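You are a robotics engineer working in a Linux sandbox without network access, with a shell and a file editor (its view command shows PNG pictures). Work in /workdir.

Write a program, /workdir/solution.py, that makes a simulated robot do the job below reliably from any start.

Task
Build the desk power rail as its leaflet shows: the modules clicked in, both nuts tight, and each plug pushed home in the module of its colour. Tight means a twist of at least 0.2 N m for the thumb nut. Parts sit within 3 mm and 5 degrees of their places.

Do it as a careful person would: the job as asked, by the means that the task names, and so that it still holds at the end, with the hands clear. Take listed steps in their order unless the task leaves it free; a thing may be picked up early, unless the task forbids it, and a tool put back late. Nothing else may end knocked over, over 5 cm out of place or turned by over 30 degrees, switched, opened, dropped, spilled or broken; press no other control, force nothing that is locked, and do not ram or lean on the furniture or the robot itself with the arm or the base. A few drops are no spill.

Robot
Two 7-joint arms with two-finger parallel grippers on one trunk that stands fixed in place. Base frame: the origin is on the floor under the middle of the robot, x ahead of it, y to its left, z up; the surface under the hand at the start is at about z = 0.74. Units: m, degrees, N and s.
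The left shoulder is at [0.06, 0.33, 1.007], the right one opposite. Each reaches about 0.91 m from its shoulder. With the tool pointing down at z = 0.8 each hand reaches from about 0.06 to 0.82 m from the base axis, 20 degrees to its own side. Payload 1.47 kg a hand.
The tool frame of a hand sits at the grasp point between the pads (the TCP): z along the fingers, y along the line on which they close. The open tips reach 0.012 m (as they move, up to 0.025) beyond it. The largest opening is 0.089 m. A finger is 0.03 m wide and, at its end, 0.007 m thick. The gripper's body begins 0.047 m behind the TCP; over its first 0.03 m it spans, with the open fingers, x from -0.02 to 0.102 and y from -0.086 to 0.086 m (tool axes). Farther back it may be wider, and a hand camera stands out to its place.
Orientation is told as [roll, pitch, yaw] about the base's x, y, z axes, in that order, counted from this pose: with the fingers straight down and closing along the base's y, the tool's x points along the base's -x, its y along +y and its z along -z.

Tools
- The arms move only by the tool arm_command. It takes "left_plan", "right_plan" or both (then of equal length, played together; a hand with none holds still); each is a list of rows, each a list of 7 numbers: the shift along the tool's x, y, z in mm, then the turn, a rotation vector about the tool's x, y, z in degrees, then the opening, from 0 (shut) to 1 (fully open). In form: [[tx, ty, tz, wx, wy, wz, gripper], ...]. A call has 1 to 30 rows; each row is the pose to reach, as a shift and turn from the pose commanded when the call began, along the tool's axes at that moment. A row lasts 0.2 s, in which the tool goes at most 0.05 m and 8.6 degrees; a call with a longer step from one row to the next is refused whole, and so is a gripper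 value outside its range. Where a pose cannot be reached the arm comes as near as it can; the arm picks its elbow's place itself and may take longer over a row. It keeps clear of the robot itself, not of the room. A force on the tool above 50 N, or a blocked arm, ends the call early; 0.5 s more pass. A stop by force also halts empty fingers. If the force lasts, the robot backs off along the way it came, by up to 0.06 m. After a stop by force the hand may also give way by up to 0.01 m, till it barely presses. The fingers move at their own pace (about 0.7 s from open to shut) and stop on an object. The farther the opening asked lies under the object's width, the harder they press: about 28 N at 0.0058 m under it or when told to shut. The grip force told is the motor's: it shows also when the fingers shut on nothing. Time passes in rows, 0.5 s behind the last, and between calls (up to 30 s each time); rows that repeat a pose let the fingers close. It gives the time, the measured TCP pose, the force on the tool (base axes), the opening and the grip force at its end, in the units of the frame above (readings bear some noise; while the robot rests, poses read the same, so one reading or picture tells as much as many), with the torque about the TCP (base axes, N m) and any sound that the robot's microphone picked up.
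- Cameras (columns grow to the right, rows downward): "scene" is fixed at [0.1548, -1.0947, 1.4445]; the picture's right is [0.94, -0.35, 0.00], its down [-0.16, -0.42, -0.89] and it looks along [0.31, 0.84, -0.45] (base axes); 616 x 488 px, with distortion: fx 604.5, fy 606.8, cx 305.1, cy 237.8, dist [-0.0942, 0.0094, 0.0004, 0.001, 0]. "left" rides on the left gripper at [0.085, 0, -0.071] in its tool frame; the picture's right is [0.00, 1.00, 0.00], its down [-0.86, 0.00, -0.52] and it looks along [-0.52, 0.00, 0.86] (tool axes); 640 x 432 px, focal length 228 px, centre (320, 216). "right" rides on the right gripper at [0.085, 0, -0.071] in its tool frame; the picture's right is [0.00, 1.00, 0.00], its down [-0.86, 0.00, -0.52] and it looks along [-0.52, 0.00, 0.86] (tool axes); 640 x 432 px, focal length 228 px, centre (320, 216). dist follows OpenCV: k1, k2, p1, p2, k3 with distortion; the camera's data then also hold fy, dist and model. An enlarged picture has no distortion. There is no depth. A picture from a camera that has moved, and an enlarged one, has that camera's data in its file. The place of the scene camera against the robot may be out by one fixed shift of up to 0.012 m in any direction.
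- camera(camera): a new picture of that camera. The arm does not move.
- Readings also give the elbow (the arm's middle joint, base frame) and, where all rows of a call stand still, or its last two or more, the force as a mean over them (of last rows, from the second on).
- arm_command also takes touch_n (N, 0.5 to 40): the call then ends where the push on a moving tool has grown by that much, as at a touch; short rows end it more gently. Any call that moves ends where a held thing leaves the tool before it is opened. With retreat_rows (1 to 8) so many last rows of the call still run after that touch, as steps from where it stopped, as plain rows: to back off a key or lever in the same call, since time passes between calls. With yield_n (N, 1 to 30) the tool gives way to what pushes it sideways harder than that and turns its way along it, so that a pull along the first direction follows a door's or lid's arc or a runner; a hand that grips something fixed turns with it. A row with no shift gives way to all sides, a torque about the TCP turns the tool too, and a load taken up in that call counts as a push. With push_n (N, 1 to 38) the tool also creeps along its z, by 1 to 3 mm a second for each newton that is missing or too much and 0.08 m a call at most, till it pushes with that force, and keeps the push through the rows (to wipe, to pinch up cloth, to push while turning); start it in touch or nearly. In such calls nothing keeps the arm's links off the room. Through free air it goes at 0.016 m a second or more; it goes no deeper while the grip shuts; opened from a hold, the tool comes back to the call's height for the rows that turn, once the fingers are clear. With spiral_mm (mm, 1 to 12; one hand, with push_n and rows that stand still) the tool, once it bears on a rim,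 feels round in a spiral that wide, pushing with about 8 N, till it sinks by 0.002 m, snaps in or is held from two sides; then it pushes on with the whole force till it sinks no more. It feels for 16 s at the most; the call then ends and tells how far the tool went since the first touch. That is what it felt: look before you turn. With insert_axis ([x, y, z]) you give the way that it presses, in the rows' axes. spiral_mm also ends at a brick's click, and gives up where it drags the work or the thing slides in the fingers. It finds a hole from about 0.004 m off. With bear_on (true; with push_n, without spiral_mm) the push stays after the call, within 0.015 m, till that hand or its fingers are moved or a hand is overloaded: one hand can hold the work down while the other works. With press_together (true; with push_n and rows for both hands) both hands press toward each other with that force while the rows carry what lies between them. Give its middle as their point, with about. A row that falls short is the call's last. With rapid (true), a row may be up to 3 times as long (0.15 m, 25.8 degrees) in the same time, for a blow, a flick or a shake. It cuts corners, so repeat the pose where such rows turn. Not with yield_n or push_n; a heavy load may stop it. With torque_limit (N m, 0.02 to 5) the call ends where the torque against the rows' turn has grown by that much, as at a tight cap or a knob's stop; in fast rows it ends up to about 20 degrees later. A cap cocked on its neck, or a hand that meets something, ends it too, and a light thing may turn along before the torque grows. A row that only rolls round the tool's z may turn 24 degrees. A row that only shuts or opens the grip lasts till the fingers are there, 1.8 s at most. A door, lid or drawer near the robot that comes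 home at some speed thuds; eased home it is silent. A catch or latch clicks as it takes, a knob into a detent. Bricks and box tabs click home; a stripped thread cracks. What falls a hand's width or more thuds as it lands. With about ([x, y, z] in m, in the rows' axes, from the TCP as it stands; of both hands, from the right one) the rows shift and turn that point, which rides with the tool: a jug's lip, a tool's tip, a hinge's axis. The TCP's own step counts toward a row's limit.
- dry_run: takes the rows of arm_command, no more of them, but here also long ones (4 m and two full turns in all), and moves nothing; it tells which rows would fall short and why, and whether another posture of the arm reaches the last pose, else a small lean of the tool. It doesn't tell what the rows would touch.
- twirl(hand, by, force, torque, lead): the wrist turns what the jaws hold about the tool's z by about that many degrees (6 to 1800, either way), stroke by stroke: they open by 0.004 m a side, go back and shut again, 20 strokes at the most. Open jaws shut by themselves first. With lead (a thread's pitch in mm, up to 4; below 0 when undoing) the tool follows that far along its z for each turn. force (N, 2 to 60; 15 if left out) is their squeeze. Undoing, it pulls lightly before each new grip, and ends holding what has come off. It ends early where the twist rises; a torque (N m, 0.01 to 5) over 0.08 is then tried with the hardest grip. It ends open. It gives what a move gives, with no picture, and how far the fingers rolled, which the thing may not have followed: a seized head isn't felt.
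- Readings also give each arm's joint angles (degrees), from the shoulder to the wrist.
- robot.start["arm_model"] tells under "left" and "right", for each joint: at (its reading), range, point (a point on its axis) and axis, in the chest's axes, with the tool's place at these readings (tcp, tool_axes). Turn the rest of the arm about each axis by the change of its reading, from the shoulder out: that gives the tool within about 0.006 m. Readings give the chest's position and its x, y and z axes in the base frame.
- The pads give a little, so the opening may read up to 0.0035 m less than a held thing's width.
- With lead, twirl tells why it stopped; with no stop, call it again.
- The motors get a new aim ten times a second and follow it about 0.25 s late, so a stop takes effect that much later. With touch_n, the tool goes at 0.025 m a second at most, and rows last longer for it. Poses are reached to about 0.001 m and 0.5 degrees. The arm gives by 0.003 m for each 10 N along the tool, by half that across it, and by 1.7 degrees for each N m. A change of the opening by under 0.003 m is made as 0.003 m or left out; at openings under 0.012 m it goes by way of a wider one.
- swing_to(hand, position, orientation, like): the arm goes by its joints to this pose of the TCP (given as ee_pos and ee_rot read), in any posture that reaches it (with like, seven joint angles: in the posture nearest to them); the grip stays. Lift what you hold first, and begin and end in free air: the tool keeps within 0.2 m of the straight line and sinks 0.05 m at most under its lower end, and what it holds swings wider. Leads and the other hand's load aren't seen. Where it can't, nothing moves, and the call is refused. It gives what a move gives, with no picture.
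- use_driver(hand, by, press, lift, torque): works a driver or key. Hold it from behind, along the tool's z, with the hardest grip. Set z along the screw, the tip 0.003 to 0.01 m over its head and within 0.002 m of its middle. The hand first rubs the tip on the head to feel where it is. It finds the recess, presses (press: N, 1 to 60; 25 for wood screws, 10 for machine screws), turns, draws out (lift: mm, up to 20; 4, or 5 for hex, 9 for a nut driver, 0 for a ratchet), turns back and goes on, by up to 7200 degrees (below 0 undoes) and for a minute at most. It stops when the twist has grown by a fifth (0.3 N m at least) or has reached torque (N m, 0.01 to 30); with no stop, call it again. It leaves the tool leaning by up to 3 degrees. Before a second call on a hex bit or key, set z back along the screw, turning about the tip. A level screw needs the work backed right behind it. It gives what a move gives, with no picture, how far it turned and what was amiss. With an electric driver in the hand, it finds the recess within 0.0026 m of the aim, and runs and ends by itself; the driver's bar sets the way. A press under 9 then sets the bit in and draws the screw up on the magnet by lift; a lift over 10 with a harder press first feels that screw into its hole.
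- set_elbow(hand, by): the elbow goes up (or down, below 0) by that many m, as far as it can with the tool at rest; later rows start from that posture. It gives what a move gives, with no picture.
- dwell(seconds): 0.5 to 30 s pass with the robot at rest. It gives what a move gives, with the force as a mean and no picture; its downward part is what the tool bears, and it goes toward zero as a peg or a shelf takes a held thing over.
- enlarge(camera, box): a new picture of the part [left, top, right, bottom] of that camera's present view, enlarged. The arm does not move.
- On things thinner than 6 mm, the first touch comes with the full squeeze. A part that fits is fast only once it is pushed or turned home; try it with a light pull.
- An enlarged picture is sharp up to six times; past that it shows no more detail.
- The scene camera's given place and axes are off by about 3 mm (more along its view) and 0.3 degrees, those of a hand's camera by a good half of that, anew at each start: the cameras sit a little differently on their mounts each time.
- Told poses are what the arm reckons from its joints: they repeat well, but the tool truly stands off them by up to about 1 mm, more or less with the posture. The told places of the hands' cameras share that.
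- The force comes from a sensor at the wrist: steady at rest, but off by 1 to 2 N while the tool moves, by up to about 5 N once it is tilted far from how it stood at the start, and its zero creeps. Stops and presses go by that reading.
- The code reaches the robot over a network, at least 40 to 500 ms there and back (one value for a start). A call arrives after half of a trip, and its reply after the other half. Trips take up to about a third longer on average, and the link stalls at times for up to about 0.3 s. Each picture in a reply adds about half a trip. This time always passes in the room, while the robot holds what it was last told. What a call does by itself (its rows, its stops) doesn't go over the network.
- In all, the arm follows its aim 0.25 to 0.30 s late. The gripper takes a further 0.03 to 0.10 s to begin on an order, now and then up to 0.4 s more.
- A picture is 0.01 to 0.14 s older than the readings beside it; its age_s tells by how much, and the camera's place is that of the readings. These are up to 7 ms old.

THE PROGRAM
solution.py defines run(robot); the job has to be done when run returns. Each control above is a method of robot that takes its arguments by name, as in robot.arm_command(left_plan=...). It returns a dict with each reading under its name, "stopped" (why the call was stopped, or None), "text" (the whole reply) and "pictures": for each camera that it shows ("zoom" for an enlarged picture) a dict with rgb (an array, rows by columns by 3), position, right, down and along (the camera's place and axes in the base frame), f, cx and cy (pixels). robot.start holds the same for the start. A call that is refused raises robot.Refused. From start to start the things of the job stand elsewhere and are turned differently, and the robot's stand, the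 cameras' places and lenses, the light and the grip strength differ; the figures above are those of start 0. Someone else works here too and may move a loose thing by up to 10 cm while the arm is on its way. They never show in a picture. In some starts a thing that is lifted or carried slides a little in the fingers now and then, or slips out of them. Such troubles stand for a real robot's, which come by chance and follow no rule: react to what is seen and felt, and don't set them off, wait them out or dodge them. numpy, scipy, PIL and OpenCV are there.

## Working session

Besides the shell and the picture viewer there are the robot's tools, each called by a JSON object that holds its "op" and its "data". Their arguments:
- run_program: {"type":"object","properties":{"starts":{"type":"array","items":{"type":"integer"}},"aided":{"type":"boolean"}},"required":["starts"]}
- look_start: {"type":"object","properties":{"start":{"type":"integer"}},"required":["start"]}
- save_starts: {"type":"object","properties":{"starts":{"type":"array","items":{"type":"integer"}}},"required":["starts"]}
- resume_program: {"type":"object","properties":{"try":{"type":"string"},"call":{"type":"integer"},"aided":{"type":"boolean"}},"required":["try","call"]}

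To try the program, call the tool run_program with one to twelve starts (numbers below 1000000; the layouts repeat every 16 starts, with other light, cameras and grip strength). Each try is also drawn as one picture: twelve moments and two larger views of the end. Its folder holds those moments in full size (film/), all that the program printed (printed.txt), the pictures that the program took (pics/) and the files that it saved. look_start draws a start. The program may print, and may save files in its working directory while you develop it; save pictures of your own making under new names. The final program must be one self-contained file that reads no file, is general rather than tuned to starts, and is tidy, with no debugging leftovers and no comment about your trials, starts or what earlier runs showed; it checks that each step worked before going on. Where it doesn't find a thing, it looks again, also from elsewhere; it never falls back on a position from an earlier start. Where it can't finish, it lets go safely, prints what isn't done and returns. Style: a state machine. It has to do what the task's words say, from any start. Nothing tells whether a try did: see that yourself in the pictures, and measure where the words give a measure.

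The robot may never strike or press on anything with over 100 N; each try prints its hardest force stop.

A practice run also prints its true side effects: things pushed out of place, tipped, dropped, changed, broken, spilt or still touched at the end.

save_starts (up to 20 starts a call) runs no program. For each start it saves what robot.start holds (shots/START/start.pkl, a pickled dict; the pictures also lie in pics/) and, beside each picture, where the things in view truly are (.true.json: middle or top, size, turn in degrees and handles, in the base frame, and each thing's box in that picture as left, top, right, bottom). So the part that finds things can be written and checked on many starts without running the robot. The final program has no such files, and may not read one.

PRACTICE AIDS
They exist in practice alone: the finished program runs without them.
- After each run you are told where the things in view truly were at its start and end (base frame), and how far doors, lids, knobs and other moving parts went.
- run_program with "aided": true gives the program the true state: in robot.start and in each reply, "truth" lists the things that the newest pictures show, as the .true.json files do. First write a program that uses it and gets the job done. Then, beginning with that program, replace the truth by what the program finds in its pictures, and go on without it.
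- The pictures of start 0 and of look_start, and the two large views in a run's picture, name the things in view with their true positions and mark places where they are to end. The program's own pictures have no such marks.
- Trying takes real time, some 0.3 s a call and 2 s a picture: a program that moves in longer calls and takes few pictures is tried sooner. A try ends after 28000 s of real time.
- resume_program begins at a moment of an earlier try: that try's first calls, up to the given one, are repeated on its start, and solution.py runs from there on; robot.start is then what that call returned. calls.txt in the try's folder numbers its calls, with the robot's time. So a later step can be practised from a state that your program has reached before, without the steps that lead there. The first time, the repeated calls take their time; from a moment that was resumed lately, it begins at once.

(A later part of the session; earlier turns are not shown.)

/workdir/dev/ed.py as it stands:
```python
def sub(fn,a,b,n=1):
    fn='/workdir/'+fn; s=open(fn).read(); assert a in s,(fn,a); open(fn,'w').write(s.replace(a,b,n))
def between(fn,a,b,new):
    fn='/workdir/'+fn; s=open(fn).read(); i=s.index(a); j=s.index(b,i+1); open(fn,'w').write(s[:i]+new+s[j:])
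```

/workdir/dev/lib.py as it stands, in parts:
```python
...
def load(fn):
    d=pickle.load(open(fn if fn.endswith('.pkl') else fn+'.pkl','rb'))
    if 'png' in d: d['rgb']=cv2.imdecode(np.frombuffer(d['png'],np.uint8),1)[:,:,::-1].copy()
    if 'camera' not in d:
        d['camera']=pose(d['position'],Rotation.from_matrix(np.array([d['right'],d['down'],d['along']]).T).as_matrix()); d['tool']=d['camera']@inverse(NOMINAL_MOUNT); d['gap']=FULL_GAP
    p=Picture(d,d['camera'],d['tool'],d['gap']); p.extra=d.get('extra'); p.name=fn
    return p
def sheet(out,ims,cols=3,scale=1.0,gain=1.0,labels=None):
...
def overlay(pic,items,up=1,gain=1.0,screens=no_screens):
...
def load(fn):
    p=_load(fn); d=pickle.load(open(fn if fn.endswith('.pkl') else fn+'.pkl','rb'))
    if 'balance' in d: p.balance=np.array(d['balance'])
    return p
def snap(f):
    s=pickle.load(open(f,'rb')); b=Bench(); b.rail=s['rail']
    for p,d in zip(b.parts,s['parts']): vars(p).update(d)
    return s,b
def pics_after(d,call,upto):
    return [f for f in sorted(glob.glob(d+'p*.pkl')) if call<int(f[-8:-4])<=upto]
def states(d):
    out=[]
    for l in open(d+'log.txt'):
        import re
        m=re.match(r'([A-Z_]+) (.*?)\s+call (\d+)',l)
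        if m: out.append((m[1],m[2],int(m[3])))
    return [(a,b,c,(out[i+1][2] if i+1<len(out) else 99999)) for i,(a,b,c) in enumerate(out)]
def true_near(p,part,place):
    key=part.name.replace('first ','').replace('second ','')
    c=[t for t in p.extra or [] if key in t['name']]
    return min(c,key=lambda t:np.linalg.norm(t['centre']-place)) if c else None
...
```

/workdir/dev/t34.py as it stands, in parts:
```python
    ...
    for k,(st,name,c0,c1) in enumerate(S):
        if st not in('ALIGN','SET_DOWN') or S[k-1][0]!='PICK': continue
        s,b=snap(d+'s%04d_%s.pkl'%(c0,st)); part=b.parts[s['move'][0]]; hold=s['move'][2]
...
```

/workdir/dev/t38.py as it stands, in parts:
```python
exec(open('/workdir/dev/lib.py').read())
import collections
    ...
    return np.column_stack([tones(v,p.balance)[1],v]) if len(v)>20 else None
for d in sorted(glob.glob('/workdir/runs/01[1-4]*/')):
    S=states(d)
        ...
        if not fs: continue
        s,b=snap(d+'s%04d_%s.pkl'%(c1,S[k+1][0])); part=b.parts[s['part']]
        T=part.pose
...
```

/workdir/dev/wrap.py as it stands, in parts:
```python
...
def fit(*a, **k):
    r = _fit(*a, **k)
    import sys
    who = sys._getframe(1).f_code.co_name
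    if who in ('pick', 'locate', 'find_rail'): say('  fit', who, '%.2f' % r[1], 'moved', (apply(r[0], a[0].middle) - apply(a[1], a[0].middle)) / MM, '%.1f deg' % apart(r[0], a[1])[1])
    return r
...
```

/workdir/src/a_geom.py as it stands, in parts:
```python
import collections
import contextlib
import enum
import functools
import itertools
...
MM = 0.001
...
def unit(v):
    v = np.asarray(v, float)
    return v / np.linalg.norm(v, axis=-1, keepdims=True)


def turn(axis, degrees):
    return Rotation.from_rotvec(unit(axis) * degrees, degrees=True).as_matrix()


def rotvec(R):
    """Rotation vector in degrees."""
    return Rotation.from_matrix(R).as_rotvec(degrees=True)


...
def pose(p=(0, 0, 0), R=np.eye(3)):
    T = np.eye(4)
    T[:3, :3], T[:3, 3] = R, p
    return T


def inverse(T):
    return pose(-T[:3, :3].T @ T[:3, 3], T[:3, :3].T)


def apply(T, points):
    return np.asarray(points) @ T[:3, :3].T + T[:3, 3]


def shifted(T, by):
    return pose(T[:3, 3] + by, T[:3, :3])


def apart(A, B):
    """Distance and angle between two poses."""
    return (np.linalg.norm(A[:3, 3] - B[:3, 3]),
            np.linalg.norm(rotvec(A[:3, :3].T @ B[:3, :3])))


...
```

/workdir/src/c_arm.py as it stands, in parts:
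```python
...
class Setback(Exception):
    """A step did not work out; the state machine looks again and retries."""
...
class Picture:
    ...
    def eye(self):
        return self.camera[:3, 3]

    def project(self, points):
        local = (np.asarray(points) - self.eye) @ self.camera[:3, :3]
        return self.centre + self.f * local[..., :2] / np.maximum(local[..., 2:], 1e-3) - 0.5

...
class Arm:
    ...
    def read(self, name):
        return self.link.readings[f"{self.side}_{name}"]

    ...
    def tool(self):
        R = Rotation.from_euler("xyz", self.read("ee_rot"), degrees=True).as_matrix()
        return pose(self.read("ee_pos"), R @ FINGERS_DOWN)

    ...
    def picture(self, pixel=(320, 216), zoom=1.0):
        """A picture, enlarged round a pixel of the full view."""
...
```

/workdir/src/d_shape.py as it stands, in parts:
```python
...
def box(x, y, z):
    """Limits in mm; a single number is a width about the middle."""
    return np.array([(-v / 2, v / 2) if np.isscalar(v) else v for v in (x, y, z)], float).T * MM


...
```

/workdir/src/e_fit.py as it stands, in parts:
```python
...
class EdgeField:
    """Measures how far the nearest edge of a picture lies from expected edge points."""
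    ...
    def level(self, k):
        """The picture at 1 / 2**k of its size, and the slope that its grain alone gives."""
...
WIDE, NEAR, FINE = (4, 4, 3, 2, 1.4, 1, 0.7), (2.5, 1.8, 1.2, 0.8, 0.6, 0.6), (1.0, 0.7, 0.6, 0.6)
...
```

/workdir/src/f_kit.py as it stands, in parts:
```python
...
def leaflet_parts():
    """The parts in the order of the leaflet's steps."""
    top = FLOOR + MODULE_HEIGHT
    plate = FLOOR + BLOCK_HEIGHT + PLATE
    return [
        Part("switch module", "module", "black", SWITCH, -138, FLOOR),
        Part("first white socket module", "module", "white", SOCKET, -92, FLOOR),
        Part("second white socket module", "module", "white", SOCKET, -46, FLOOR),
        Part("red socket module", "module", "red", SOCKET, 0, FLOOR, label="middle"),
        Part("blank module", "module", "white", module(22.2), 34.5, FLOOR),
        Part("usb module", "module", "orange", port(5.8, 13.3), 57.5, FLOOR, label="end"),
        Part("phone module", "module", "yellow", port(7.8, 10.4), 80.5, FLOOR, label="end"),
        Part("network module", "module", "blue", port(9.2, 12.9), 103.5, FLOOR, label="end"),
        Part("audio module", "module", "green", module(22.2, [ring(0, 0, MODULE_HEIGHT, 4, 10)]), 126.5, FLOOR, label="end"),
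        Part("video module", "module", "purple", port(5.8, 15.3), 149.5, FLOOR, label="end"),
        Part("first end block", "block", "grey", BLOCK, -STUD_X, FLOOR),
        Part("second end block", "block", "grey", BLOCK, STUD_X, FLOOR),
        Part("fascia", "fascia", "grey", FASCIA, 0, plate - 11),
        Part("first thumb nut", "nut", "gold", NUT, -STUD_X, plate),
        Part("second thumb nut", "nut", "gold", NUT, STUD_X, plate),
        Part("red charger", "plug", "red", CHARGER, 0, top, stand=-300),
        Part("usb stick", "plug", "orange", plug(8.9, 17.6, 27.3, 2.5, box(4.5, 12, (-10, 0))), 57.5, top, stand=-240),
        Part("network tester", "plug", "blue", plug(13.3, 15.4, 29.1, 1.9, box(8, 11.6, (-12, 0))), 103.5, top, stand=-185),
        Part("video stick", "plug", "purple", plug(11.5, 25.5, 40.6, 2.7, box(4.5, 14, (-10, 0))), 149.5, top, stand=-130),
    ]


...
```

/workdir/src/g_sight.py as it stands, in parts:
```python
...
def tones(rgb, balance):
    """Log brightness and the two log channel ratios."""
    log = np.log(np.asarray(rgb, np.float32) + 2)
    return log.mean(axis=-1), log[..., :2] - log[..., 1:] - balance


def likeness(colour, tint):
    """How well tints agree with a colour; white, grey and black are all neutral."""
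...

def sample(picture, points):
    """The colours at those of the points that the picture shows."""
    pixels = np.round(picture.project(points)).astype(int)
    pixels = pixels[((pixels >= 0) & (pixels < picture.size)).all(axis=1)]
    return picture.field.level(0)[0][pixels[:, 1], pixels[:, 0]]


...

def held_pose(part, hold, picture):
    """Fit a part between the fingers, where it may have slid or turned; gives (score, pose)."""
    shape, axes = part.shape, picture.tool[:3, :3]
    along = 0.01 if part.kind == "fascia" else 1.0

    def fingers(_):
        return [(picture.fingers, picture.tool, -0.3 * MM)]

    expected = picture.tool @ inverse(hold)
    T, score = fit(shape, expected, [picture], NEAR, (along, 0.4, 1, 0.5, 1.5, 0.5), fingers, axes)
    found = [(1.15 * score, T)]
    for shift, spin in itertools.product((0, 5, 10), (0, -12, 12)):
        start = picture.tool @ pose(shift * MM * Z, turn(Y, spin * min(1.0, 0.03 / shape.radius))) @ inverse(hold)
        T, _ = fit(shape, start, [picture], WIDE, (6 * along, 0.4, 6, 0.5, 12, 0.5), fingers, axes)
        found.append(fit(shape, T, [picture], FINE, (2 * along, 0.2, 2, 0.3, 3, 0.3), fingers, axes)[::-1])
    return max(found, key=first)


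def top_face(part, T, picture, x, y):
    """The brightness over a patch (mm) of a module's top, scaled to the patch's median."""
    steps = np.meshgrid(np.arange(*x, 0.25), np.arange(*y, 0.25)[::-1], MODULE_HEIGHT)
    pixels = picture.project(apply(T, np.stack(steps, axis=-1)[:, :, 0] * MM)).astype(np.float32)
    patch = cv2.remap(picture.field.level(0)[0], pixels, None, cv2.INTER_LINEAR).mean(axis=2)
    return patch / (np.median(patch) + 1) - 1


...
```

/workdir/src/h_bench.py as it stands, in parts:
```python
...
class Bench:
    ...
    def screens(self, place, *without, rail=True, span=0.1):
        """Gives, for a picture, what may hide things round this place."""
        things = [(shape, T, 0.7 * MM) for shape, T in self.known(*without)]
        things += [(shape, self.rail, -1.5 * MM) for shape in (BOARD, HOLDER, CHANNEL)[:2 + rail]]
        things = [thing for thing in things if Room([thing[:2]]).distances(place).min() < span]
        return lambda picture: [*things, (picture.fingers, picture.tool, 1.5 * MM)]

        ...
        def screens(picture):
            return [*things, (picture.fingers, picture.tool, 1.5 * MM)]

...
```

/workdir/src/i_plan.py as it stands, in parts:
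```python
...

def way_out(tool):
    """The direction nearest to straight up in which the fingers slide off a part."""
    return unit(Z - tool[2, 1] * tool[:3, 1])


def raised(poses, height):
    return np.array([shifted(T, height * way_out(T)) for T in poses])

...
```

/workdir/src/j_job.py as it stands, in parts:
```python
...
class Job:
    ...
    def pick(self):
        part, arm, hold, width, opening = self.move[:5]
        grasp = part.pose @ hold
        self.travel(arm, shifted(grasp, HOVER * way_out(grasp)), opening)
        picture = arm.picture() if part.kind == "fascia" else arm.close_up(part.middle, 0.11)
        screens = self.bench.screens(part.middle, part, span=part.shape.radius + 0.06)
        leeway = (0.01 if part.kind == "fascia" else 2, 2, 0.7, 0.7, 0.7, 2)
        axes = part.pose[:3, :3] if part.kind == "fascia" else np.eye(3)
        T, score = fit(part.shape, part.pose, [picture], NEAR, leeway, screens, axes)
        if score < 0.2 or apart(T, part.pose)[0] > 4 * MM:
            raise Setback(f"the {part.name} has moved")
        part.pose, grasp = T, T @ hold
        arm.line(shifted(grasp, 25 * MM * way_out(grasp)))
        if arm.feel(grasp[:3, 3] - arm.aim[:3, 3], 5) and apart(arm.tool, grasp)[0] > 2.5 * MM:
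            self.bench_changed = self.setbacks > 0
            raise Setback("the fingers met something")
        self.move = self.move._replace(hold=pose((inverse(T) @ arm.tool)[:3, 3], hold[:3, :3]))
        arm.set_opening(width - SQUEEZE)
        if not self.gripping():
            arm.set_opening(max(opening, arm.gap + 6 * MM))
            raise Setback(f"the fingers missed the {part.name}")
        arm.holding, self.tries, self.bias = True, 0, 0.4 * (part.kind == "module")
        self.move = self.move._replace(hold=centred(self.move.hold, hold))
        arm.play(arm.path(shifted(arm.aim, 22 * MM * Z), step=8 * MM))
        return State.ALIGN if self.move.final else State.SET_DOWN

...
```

View /workdir/view/show.png

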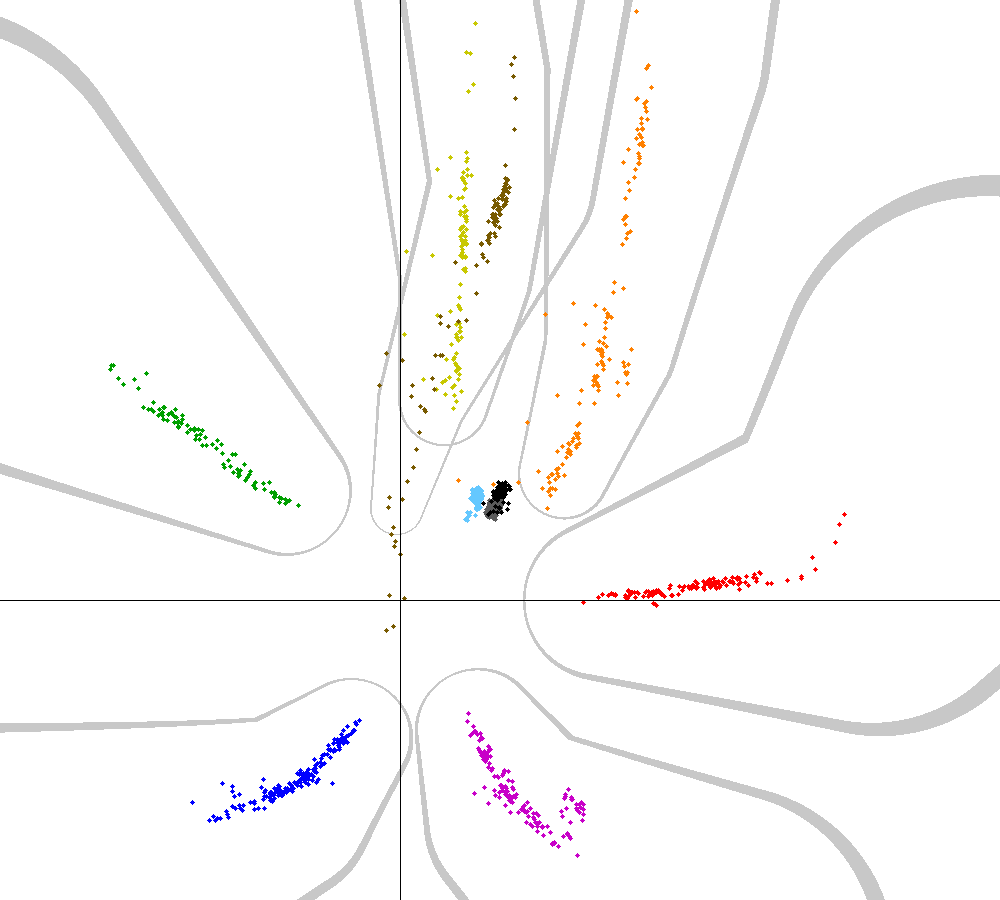

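```bash
cd /workdir; export OMP_NUM_THREADS=1 OPENBLAS_NUM_THREADS=1; cp -r src /tmp/src_014; cat > /tmp/e.py <<'E'
exec(open('/workdir/dev/ed.py').read())
between('src/g_sight.py','def held_pose','\n\ndef top_face','''def held_pose(part, hold, picture):
    """Fit a part between the fingers, where it may have slid down or turned; gives (score, pose)."""
    shape, closing, expected = part.shape, picture.tool[:3, 1], picture.tool @ inverse(hold)
    down = -way_out(picture.tool)
    axes = np.column_stack([np.cross(closing, down), closing, down])
    along = 0.01 if part.kind == "fascia" else 1.0

    def fingers(_):
        return [(picture.fingers, picture.tool, (1.0 if shape.rounding else -0.3) * MM)]

    def merit(pair):
        shift = (apply(pair[1], shape.middle) - apply(expected, shape.middle)) @ axes / MM
        doubt = np.linalg.norm([shift[0] / 3, shift[2] / 8, apart(pair[1], expected)[1] / 8])
        return pair[0] / (1 + (0.35 if shape.rounding else 0.15) * min(doubt, 1.5))

    found = [fit(shape, expected, [picture], NEAR, (along, 0.4, 1, 0.5, 1.5, 0.5), fingers, axes)[::-1]]
    for slide, spin in itertools.product((0, 4, 8), (0, -12, 12)):
        R = turn(closing, spin * min(1.0, 0.03 / shape.radius))
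        start = pose(picture.tool[:3, 3] + slide * MM * down, R @ picture.tool[:3, :3]) @ inverse(hold)
        T, _ = fit(shape, start, [picture], WIDE, (2 * along, 0.4, 6, 0.5, 6, 0.5), fingers, axes)
        found.append(fit(shape, T, [picture], FINE, (along, 0.2, 2, 0.3, 2, 0.3), fingers, axes)[::-1])
    return max(found, key=merit)
''')
sub('src/i_plan.py','''def way_out(tool):
    """The direction nearest to straight up in which the fingers slide off a part."""
    return unit(Z - tool[2, 1] * tool[:3, 1])


''','')
s=open('/workdir/src/a_geom.py').read()
open('/workdir/src/a_geom.py','w').write(s.rstrip('\n')+'''


def way_out(tool):
    """The direction nearest to straight up in which the fingers slide off a part."""
    return unit(Z - tool[2, 1] * tool[:3, 1])
''')
sub('src/f_kit.py','box(4.5, 14, (-10, 0))','box(4.5, 14, (-8.5, 0))')
E
python3 /tmp/e.py; cat > dev/t40.py <<'E'
exec(open('/workdir/dev/lib.py').read())
np.set_printoptions(precision=1)
src=open('/tmp/src_014/g_sight.py').read(); exec(src[src.index('def held_pose'):src.index('def top_face')].replace('held_pose','old_pose'))
k,n=map(int,sys.argv[1].split('/')); i=0; E=[]
for d in sorted(glob.glob('/workdir/runs/01[1-4]*/')):
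    S=states(d)
    for j,(st,name,c0,c1) in enumerate(S):
        if st not in('ALIGN','SET_DOWN') or S[j-1][0]!='PICK': continue
        i+=1
        if i%n!=k: continue
        s,b=snap(d+'s%04d_%s.pkl'%(c0,st)); part=b.parts[s['move'][0]]; hold=s['move'][2]
        fs=pics_after(d,c0,c1)
        if not fs: continue
        p=load(fs[0]); T0=p.tool@inverse(hold); R=p.tool[:3,:3]; m=part.shape.middle
        if abs(p.gap-s['move'][3])>4*MM: continue
        t=true_near(p,part,apply(T0,m)); ref=t['centre'] if t is not None and np.linalg.norm(t['centre']-apply(T0,m))<0.03 else None
        (sa,A),(sb,B)=old_pose(part,hold,p),held_pose(part,hold,p)
        dl=lambda T:np.append((apply(T,m)-apply(T0,m))@R/MM,rotvec(R.T@T[:3,:3]@T0[:3,:3].T@R)[1])[[0,2,3]]
        tr=None if ref is None else ((ref-apply(T0,m))@R/MM)[[0,2]]
        if tr is not None: E.append([np.linalg.norm(dl(A)[:2]-tr),np.linalg.norm(dl(B)[:2]-tr)])
        if np.abs(dl(A)-dl(B)).max()>1.2 or (part.kind=='plug' and np.abs(dl(B)).max()>1.2): print(d[-12:-1],c0,st,part.name,'old %.2f'%sa,dl(A),'new %.2f'%sb,dl(B),'truth',tr,t and t['tilt'],flush=True)
E=np.array(E); print(len(E),E.mean(0),np.percentile(E,[90,99,100],axis=0).T)
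E
(python3 dev/t40.py 0/2 > /tmp/o0 & python3 dev/t40.py 1/2 > /tmp/o1; wait); cat /tmp/o0 /tmp/o1
```

```text
012_start32 1227 ALIGN red charger old 0.74 [-0.3  0.3 -0.4] new 0.67 [-0.2  0.1 -1.9] truth [ 0.2 -0.2] 0
012_start32 1285 ALIGN network tester old 0.90 [0.3 0.3 0.1] new 0.79 [0.1 0.7 1.6] truth None None
012_start33 792 ALIGN red charger old 0.70 [-0.1 -0.1  0. ] new 0.73 [ 0.4 -0.8 -2.6] truth [ 1.  -0.7] 0
012_start34 782 ALIGN red charger old 0.68 [-0.2 -0.3  0.2] new 0.65 [-0.3 -0.5 -1.6] truth [ 0.1 -0.4] 0
012_start34 893 ALIGN network tester old 0.84 [-0.9  2.6  3.6] new 0.83 [0.1 1.5 2.2] truth None None
012_start37 1354 ALIGN second end block old 0.65 [-2.9  5.4 -4. ] new 0.62 [-1.6  4.3 -2.9] truth [-2.2  4.9] 3
012_start37 1640 ALIGN red charger old 0.65 [ 0.1  0.3 -0.2] new 0.70 [ 0.3 -0.2 -2.2] truth [ 1.9 -0.7] 0
014_start35 707 ALIGN red charger old 0.63 [0.1 0.3 0. ] new 0.67 [ 0.5 -0.3 -2.3] truth [ 1.  -0.1] 0
014_start36 723 ALIGN usb stick old 0.82 [-1.5  0.4  2.2] new 0.77 [-0.3 -0.8  0.9] truth None None
014_start38 187 SET_DOWN blank module old 0.79 [-0.1  0.3 -0.1] new 0.72 [-0.3  0.8  1.2] truth [-0.4 -0.7] 14
014_start38 706 ALIGN usb stick old 0.87 [0.1 0.2 0.1] new 0.82 [-0.   0.5  1.3] truth None None
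014_start40 264 SET_DOWN phone module old 0.75 [-0.2  0.5 -0.1] new 0.71 [-0.8  1.6  2.5] truth [ 0.3 -0.2] 15
014_start41 659 ALIGN red charger old 0.71 [ 0.2 -0.6  0. ] new 0.65 [ 0.7 -1.4 -2.6] truth [ 1.9 -1.3] 0
014_start41 756 ALIGN network tester old 0.86 [ 0.1 -0.2  0.2] new 0.80 [-0.2  0.3  2.6] truth None None
014_start42 422 SET_DOWN network module old 0.60 [0.3 0.9 7.1] new 0.54 [-0.9  0.5 -0.3] truth [-0.1  0.1] 15
014_start43 375 SET_DOWN network module old 0.81 [-0.1  0.2  0.1] new 0.74 [-1.6  1.9 -1.4] truth [ 1.1 -0.2] 105
014_start43 790 ALIGN usb stick old 0.67 [-3.7  2.9 -9.7] new 0.80 [-0.5 -2.2  0.8] truth None None
014_start45 743 ALIGN usb stick old 0.88 [-1.9 -0.   2.1] new 0.79 [-0.4 -1.5  0.3] truth None None
014_start47 709 ALIGN usb stick old 0.70 [-2.1  2.5  3.4] new 0.75 [-0.4  0.7  0.6] truth None None
014_start47 766 ALIGN video stick old 0.79 [-1.8  2.3  0.1] new 0.76 [-0.9  1.3 -0.9] truth None None
179 [1.2 1.5] [[2.  2.5 2.7]
 [2.3 3.  3.4]]
012_start32 359 ALIGN blank module old 0.39 [-2.6  2.9 -2.3] new 0.37 [-0.8  1.1 -0.5] truth [-1.   1.2] 4
012_start32 1256 ALIGN usb stick old 0.76 [ 0.  0. -0.] new 0.76 [-0.3  0.4  1.5] truth None None
012_start34 817 ALIGN usb stick old 0.89 [-0.1 -0.3  0.4] new 0.86 [-0.  -0.2  1.7] truth None None
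012_start37 1674 ALIGN usb stick old 0.76 [-1.4  1.2  1.5] new 0.75 [-0.2 -0.1 -0. ] truth None None
012_start37 1731 ALIGN video stick old 0.72 [-0.   3.2 -0.4] new 0.72 [ 0.   3.1 -0.5] truth None None
014_start35 735 ALIGN usb stick old 0.81 [ 0.1 -0.   2.8] new 0.85 [ 0.1 -0.1  2.6] truth None None
014_start36 541 ALIGN second end block old 0.78 [ 0.2  0.3 -0.3] new 0.75 [-1.2  1.5 -1.3] truth [-0.3  0.2] 1
014_start36 694 ALIGN red charger old 0.69 [-0.2  0.4 -0.2] new 0.69 [-0.   0.2 -2. ] truth [-0.1  0.7] 0
014_start36 753 ALIGN network tester old 0.87 [-0.2 -0.   0. ] new 0.90 [-0.  -0.6  1.6] truth None None
014_start38 675 ALIGN red charger old 0.73 [-0.4  0.5  0.1] new 0.70 [-0.2 -0.  -2.4] truth [-0.1 -0.5] 0
014_start38 743 ALIGN network tester old 0.87 [-0.4 -0.4  0.3] new 0.88 [-0.1 -0.7  1.9] truth None None
014_start41 726 ALIGN usb stick old 0.91 [ 0.  -0.2  0.3] new 0.83 [-0.   0.   1.7] truth None None
014_start43 762 ALIGN red charger old 0.69 [ 0.   0.4 -0.1] new 0.69 [ 0.3 -0.  -2.2] truth [ 0.7 -0.8] 0
014_start45 712 ALIGN red charger old 0.73 [ 0.3 -0.4 -0.2] new 0.78 [ 1.1 -1.3 -2.5] truth [ 1.2 -1.7] 0
014_start45 774 ALIGN network tester old 0.90 [-0.2 -0.5  0.3] new 0.80 [-0.1 -0.7  1.7] truth None None
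014_start47 682 ALIGN red charger old 0.63 [-0.8  0.2  0.1] new 0.62 [-0.7 -0.1 -2. ] truth [-0.7 -1.5] 0
180 [1.4 1.6] [[2.1 3.3 9.5]
 [2.3 3.3 9.5]]
```

```bash
cd /workdir; export OMP_NUM_THREADS=1 OPENBLAS_NUM_THREADS=1; cat > /tmp/e.py <<'E'
exec(open('/workdir/dev/ed.py').read())
between('src/g_sight.py','def held_pose','\n\ndef top_face','''def held_pose(part, hold, picture):
    """Fit a part between the fingers, where it may have slid down or turned; gives (score, pose).

    A part with round edges shows little of how it is turned, so it is trusted more to have stayed as it was.
    """
    shape, closing, down = part.shape, picture.tool[:3, 1], -way_out(picture.tool)
    axes, trust = np.column_stack([np.cross(closing, down), closing, down]), 3.0 if shape.rounding else 1.0
    leeway = np.array([0.01 if part.kind == "fascia" else 1, 0.4, 1, 0.5, 1.5 / trust, 0.5])

    def fingers(_):
        return [(picture.fingers, picture.tool, (1.0 if shape.rounding else -0.3) * MM)]

    T, score = fit(shape, picture.tool @ inverse(hold), [picture], NEAR, leeway, fingers, axes)
    found = [(score * (1.1 + 0.07 * trust), T)]
    for slide, spin in itertools.product((0, 4, 8), (0, -12, 12)):
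        R = turn(closing, spin * min(1.0, 0.03 / shape.radius))
        start = pose(picture.tool[:3, 3] + slide * MM * down, R @ picture.tool[:3, :3]) @ inverse(hold)
        T, _ = fit(shape, start, [picture], WIDE, leeway * [4 / trust, 1, 6, 1, 6 / trust, 1], fingers, axes)
        T, score = fit(shape, T, [picture], FINE, leeway * [2 / trust, 0.5, 2, 0.6, 2, 0.6], fingers, axes)
        found.append((score / (1 + 0.005 * abs(spin) * trust), T))
    return max(found, key=first)
''')
E
python3 /tmp/e.py; (python3 dev/t40.py 0/2 > /tmp/o0 & python3 dev/t40.py 1/2 > /tmp/o1; wait); cat /tmp/o0 /tmp/o1
```

```text
012_start34 893 ALIGN network tester old 0.84 [-0.9  2.6  3.6] new 0.96 [ 0.7  0.6 -0. ] truth None None
012_start37 1354 ALIGN second end block old 0.65 [-2.9  5.4 -4. ] new 0.64 [-2.3  4.7 -1.7] truth [-2.2  4.9] 3
014_start36 723 ALIGN usb stick old 0.82 [-1.5  0.4  2.2] new 0.74 [-0.1 -1.2  0. ] truth None None
014_start42 422 SET_DOWN network module old 0.60 [0.3 0.9 7.1] new 0.58 [-0.4  0.1  0. ] truth [-0.1  0.1] 15
014_start43 790 ALIGN usb stick old 0.67 [-3.7  2.9 -9.7] new 0.77 [-0.2 -2.6  0. ] truth None None
014_start45 743 ALIGN usb stick old 0.88 [-1.9 -0.   2.1] new 0.77 [-0.2 -1.8 -0.1] truth None None
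014_start47 709 ALIGN usb stick old 0.70 [-2.1  2.5  3.4] new 0.90 [ 0.1  0.1 -0. ] truth None None
014_start47 766 ALIGN video stick old 0.79 [-1.8  2.3  0.1] new 0.76 [-0.9  1.4 -0.5] truth None None
179 [1.2 1.2] [[2.  2.5 2.7]
 [2.  2.5 2.7]]
012_start32 359 ALIGN blank module old 0.39 [-2.6  2.9 -2.3] new 0.40 [-0.3  0.1  0.1] truth [-1.   1.2] 4
012_start37 1674 ALIGN usb stick old 0.76 [-1.4  1.2  1.5] new 0.95 [-0.2 -0.1 -0. ] truth None None
012_start37 1731 ALIGN video stick old 0.72 [-0.   3.2 -0.4] new 0.73 [-0.3  3.5 -0.1] truth None None
014_start35 735 ALIGN usb stick old 0.81 [ 0.1 -0.   2.8] new 0.75 [0.1 0.1 0. ] truth None None
180 [1.4 1.3] [[2.1 3.3 9.5]
 [2.  3.  9.5]]
```

```bash
cd /workdir; export OMP_NUM_THREADS=1 OPENBLAS_NUM_THREADS=1; head -20 src/a_geom.py; cat > /tmp/e.py <<'E'
exec(open('/workdir/dev/ed.py').read())
sub('src/a_geom.py','import contextlib\n','import contextlib\nimport copy\n')
sub('src/g_sight.py','def sample(','''def stencil(picture, colour):
    """The picture with nothing left in it but the likeness to a colour."""
    twin = copy.copy(picture)
    paint = likeness(colour, tones(picture.field.level(0)[0], picture.balance)[1])
    twin.rgb, twin.field = np.dstack([100 * paint] * 3), EdgeField(twin)
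    return twin


def sample(''')
sub('src/g_sight.py','def held_pose(','''def pose_under_hand(part, picture, screens):
    """Fit a part once more, in the view from which the fingers go down to it; gives (score, pose)."""
    long = part.kind == "fascia"
    options = (0.01 if long else 2, 2, 0.7, 0.7, 0.7, 2), screens, part.pose[:3, :3] if long else np.eye(3)
    view = stencil(picture, part.colour) if part.kind == "plug" else picture
    T, score = fit(part.shape, fit(part.shape, part.pose, [view], WIDE, *options)[0], [picture], FINE, *options)
    return max(fit(part.shape, part.pose, [picture], NEAR, *options)[::-1],
               (score * (1.2 if part.kind == "plug" else 0.85), T), key=first)


def held_pose(''')
between('src/j_job.py','        screens = self.bench.screens(part.middle, part, span=part.shape.radius + 0.06)','            raise Setback(f"the {part.name} has moved")','''        score, T = pose_under_hand(part, picture, self.bench.screens(part.middle, part, span=part.shape.radius + 0.06))
        if score < 0.2 or apart(T, part.pose)[0] > 5 * MM:
''')
E
python3 /tmp/e.py; cat > dev/t35.py <<'E'
exec(open('/workdir/dev/lib.py').read())
np.set_printoptions(precision=1)
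ims=[];lab=[]
for d in sorted(glob.glob('/workdir/runs/%s*/'%sys.argv[1])):
    for st,name,c0,c1 in states(d):
        if st!='PICK' or not any(a in name for a in sys.argv[2:]): continue
        s,b=snap(d+'s%04d_PICK.pkl'%c0); part=b.parts[s['move'][0]]
        g=glob.glob(d+'s%04d_*.pkl'%c1)
        if not g: continue
        s2,b2=snap(g[0]); T0=b2.parts[s['move'][0]].pose
        fs=pics_after(d,c0,c1)
        if not fs: continue
        p=load(fs[0]); sc,T=pose_under_hand(part,p,b.screens(part.middle,part,span=part.shape.radius+0.06))
        dd=(apply(T,part.shape.middle)-apply(T0,part.shape.middle))@p.tool[:3,:3]/MM
        if np.abs(dd).max()>0.6 or sc<0.3:
            print(d[-8:],c0,name,'%.2f'%sc,dd)
            im=overlay(p,[(part.shape,T)],up=2); c=(p.project(apply(T,part.shape.middle))*2).astype(int)
            ims.append(im[max(c[1]-200,0):c[1]+200,max(c[0]-200,0):c[0]+200]); lab.append(d[-8:]+str(c0))
sheet('show',ims,cols=5,labels=lab,scale=0.7)
E
python3 dev/t35.py '014' " "
```

```text
import collections
import contextlib
import enum
import functools
import itertools
import operator

import cv2
import numpy as np
from scipy.optimize import linear_sum_assignment
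from scipy.spatial.transform import Rotation

MM = 0.001
X, Y, Z = np.eye(3)
HANDS = ("left", "right")
FINGERS_DOWN = np.diag([-1.0, 1.0, -1.0])
HALF_TURN = np.diag([-1.0, -1.0, 1.0, 1.0])
first = operator.itemgetter(0)


start35/ 133 second white socket module 0.03 [-0.  -0.2  0. ]
start36/ 183 blank module 0.67 [ 0.  2. -0.]
start36/ 260 usb module 0.63 [ 0. -2. -0.]
start39/ 156 blank module 0.03 [-0.2  0.1  0. ]
start40/ 403 video module 0.02 [ 0.4 -0.   0. ]
start41/ 704 usb stick 0.73 [ 0.5 -2.8  0.1]
start41/ 712 usb stick 0.75 [ 0.5 -3.9  0. ]
start43/ 202 blank module 0.02 [ 0.2 -0.2  0. ]
start45/ 157 blank module 0.02 [-0.1  0.3  0. ]
```

View /workdir/view/show.png

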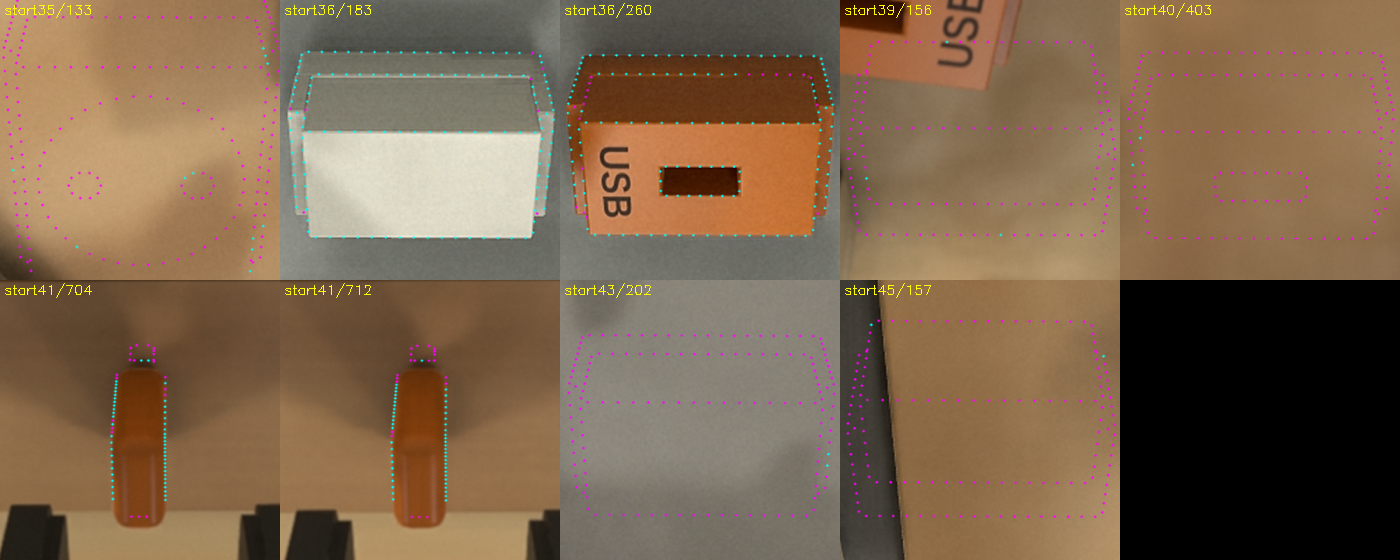

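```bash
cd /workdir; export OMP_NUM_THREADS=1 OPENBLAS_NUM_THREADS=1; cat > dev/t41.py <<'E'
exec(open('/workdir/dev/lib.py').read())
np.set_printoptions(precision=1)
ims=[];lab=[]
for d in sorted(glob.glob('/workdir/runs/014_start[34][3568]*/')):
    for st,name,c0,c1 in states(d):
        if st!='PICK' or 'usb stick' not in name: continue
        s,b=snap(d+'s%04d_PICK.pkl'%c0); part=b.parts[s['move'][0]]
        p=load(pics_after(d,c0,c1)[0]); v=stencil(p,'orange'); scr=b.screens(part.middle,part)
        T,sc=fit(part.shape,part.pose,[v],WIDE,(2,2,.7,.7,.7,2),scr); T2,s2=fit(part.shape,T,[p],FINE,(2,2,.7,.7,.7,2),scr);T3,s3=fit(part.shape,part.pose,[p],NEAR,(2,2,.7,.7,.7,2),scr)
        print(d[-8:],[((K-part.pose)[:3,3]@p.tool[:3,:3]/MM,round(q,2)) for K,q in((T,sc),(T2,s2),(T3,s3))])
        c=(p.project(apply(T,part.shape.middle))*2).astype(int)
        for q,g in((v,2),(p,1)): ims.append(overlay(q,[(part.shape,T)],up=2,gain=g)[c[1]-170:c[1]+170,c[0]-130:c[0]+130])
sheet('show',ims[0::2]+ims[1::2],cols=5)
E
python3 dev/t41.py
```

```text
start35/ [(array([-0.9, -0.2, -0.1]), 0.43), (array([-0.9,  0.1, -0. ]), 0.57), (array([-1.7,  0.1, -0.1]), 0.72)]
start36/ [(array([-0.7, -0. , -0.1]), 0.42), (array([-0.5,  0.1, -0. ]), 0.71), (array([-0.4,  0.1, -0. ]), 0.71)]
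start38/ [(array([-0.3, -0.4, -0. ]), 0.42), (array([ 0.2, -0.2, -0. ]), 0.82), (array([ 0.2, -0.2, -0. ]), 0.82)]
start43/ [(array([-0.4, -0.2, -0. ]), 0.45), (array([-0.3, -0.4, -0. ]), 0.69), (array([-0.2, -0.3, -0. ]), 0.69)]
start45/ [(array([-0.5,  0.1, -0. ]), 0.37), (array([-0.5, -0.2, -0.1]), 0.68), (array([-0.4, -0.2, -0.1]), 0.69)]
```

View /workdir/view/show.png

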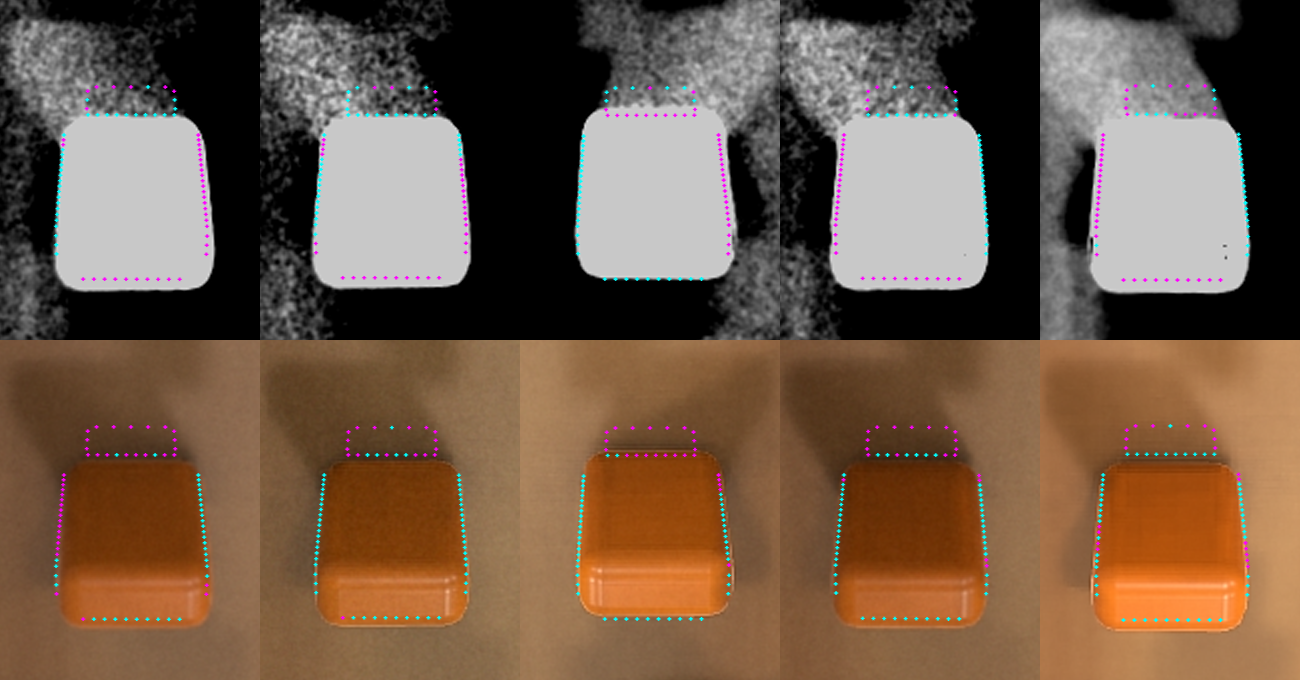

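```bash
cd /workdir; export OMP_NUM_THREADS=1 OPENBLAS_NUM_THREADS=1; cat > /tmp/e.py <<'E'
exec(open('/workdir/dev/ed.py').read())
sub('src/a_geom.py','import copy\n','')
between('src/g_sight.py','def stencil','def sample(','')
between('src/g_sight.py','def pose_under_hand','def held_pose(','''def pose_under_hand(part, picture, screens):
    """Fit a part once more, in the view from which the fingers go down to it; gives (score, pose)."""
    long, steps = part.kind == "fascia", np.linspace(-3, 3, 5)
    axes, leeway = part.pose[:3, :3] if long else np.eye(3), (0.01 if long else 2, 2, 0.7, 0.7, 0.7, 2)
    found = []
    for x, y in itertools.product([0] if long else steps, steps):
        T, score = fit(part.shape, shifted(part.pose, axes @ [x, y, 0] * MM), [picture], NEAR[2:], leeway, screens, axes)
        found.append((score * (1 - 0.01 * np.hypot(x, y)), T))
    return max(found, key=first)


''')
E
python3 /tmp/e.py; time python3 dev/t35.py '014' " "; python3 - <<'E'
import pickle,numpy as np
D=pickle.load(open('/tmp/tints.pkl','rb'))
for c in ('orange','holder','nest','board'):
    v=np.vstack(D[c]); sh=np.exp(np.log(v[:,2:]+2).mean(1)); s=np.linalg.norm(v[:,:2],axis=1)
    print(c)
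    for a,b in ((0.3,0.4),(0.4,0.45),(0.45,0.5),(0.5,0.55),(0.55,0.6),(0.6,0.7),(0.7,0.8),(0.8,1),(1,2)):
        k=(s>=a)&(s<b)
        if k.sum()>3: print('  ',a,k.sum(),np.percentile(sh[k],[2,10,50,90,98]).round(),np.median(v[k,:2],0).round(2))
E
```

```text
start35/ 133 second white socket module 0.04 [-2.7 -1.6  0. ]
start36/ 183 blank module 0.77 [ 0.  2. -0.]
start36/ 260 usb module 0.72 [ 0.  -2.  -0.1]
start36/ 449 video module 0.72 [ 0.4 -0.   1. ]
start36/ 717 usb stick 0.79 [-1.2  0.  -0. ]
start39/ 156 blank module 0.07 [-1.  -3.6  0.3]
start40/ 403 video module 0.03 [ 1.2  1.6 -0. ]
start41/ 704 usb stick 0.70 [-1.8 -2.8  0. ]
start41/ 712 usb stick 0.70 [-1.8 -3.9 -0. ]
start43/ 202 blank module 0.04 [ 4. -1.  0.]
start43/ 784 usb stick 0.78 [-1.2 -0.   0. ]
start45/ 157 blank module 0.06 [-2.9 -4.1  0.7]
start45/ 737 usb stick 0.80 [-1.5  0.1 -0. ]
orange
   0.3 95 [ 62. 128. 191. 201. 202.] [0.21 0.3 ]
   0.4 51 [ 67. 138. 177. 189. 190.] [0.31 0.32]
   0.45 211 [ 97. 108. 134. 174. 181.] [0.4  0.28]
   0.5 486 [ 84. 116. 146. 158. 171.] [0.42 0.32]
   0.55 541 [ 70. 108. 141. 156. 165.] [0.45 0.36]
   0.6 1015 [ 57.  92. 128. 149. 157.] [0.48 0.44]
   0.7 942 [ 45.  72. 116. 142. 148.] [0.53 0.54]
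   0.8 3288 [ 47.  67. 101. 126. 140.] [0.58 0.68]
   1 4486 [ 10.  42.  62.  95. 118.] [0.68 1.22]
holder
   0.3 2322 [ 79.  87. 103. 122. 141.] [0.25 0.25]
   0.4 1620 [ 76.  85.  98. 117. 135.] [0.3  0.31]
   0.45 1718 [ 77.  84.  95. 111. 135.] [0.32 0.34]
   0.5 167 [ 47.  55.  88. 102. 105.] [0.34 0.38]
   0.55 39 [ 43.  55.  71. 101. 110.] [0.38 0.42]
   0.6 8 [ 45.  53.  93. 102. 107.] [0.61 0.22]
   0.7 10 [ 46.  47.  70.  95. 101.] [0.71 0.21]
   0.8 9 [ 45.  56.  91. 100. 100.] [0.81 0.18]
   1 11 [63. 63. 66. 83. 83.] [1.2  0.16]
nest
   0.3 21116 [ 60.  67.  81. 104. 118.] [0.26 0.25]
   0.4 10485 [ 58.  69.  86. 107. 119.] [0.28 0.31]
   0.45 552 [ 46.  63.  78.  94. 105.] [0.31 0.35]
   0.5 14 [43. 46. 63. 68. 75.] [0.33 0.39]
board
   0.3 29446 [ 85.  95. 115. 143. 160.] [0.22 0.29]
   0.4 5085 [ 76.  83. 106. 127. 137.] [0.24 0.33]
   0.45 205 [ 49.  71.  87. 100. 109.] [0.26 0.38]
   0.5 13 [34. 35. 47. 55. 83.] [0.29 0.44]
   0.55 5 [26. 30. 45. 62. 64.] [0.33 0.45]
   0.6 10 [27. 38. 62. 92. 94.] [0.48 0.4 ]
   0.7 27 [16. 25. 55. 70. 84.] [0.6  0.43]
   0.8 27 [30. 39. 49. 68. 84.] [0.72 0.45]
   1 20 [17. 19. 26. 40. 66.] [1.11 0.48]
real	0m35.423s
user	0m34.328s
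sys	0m0.284s
```

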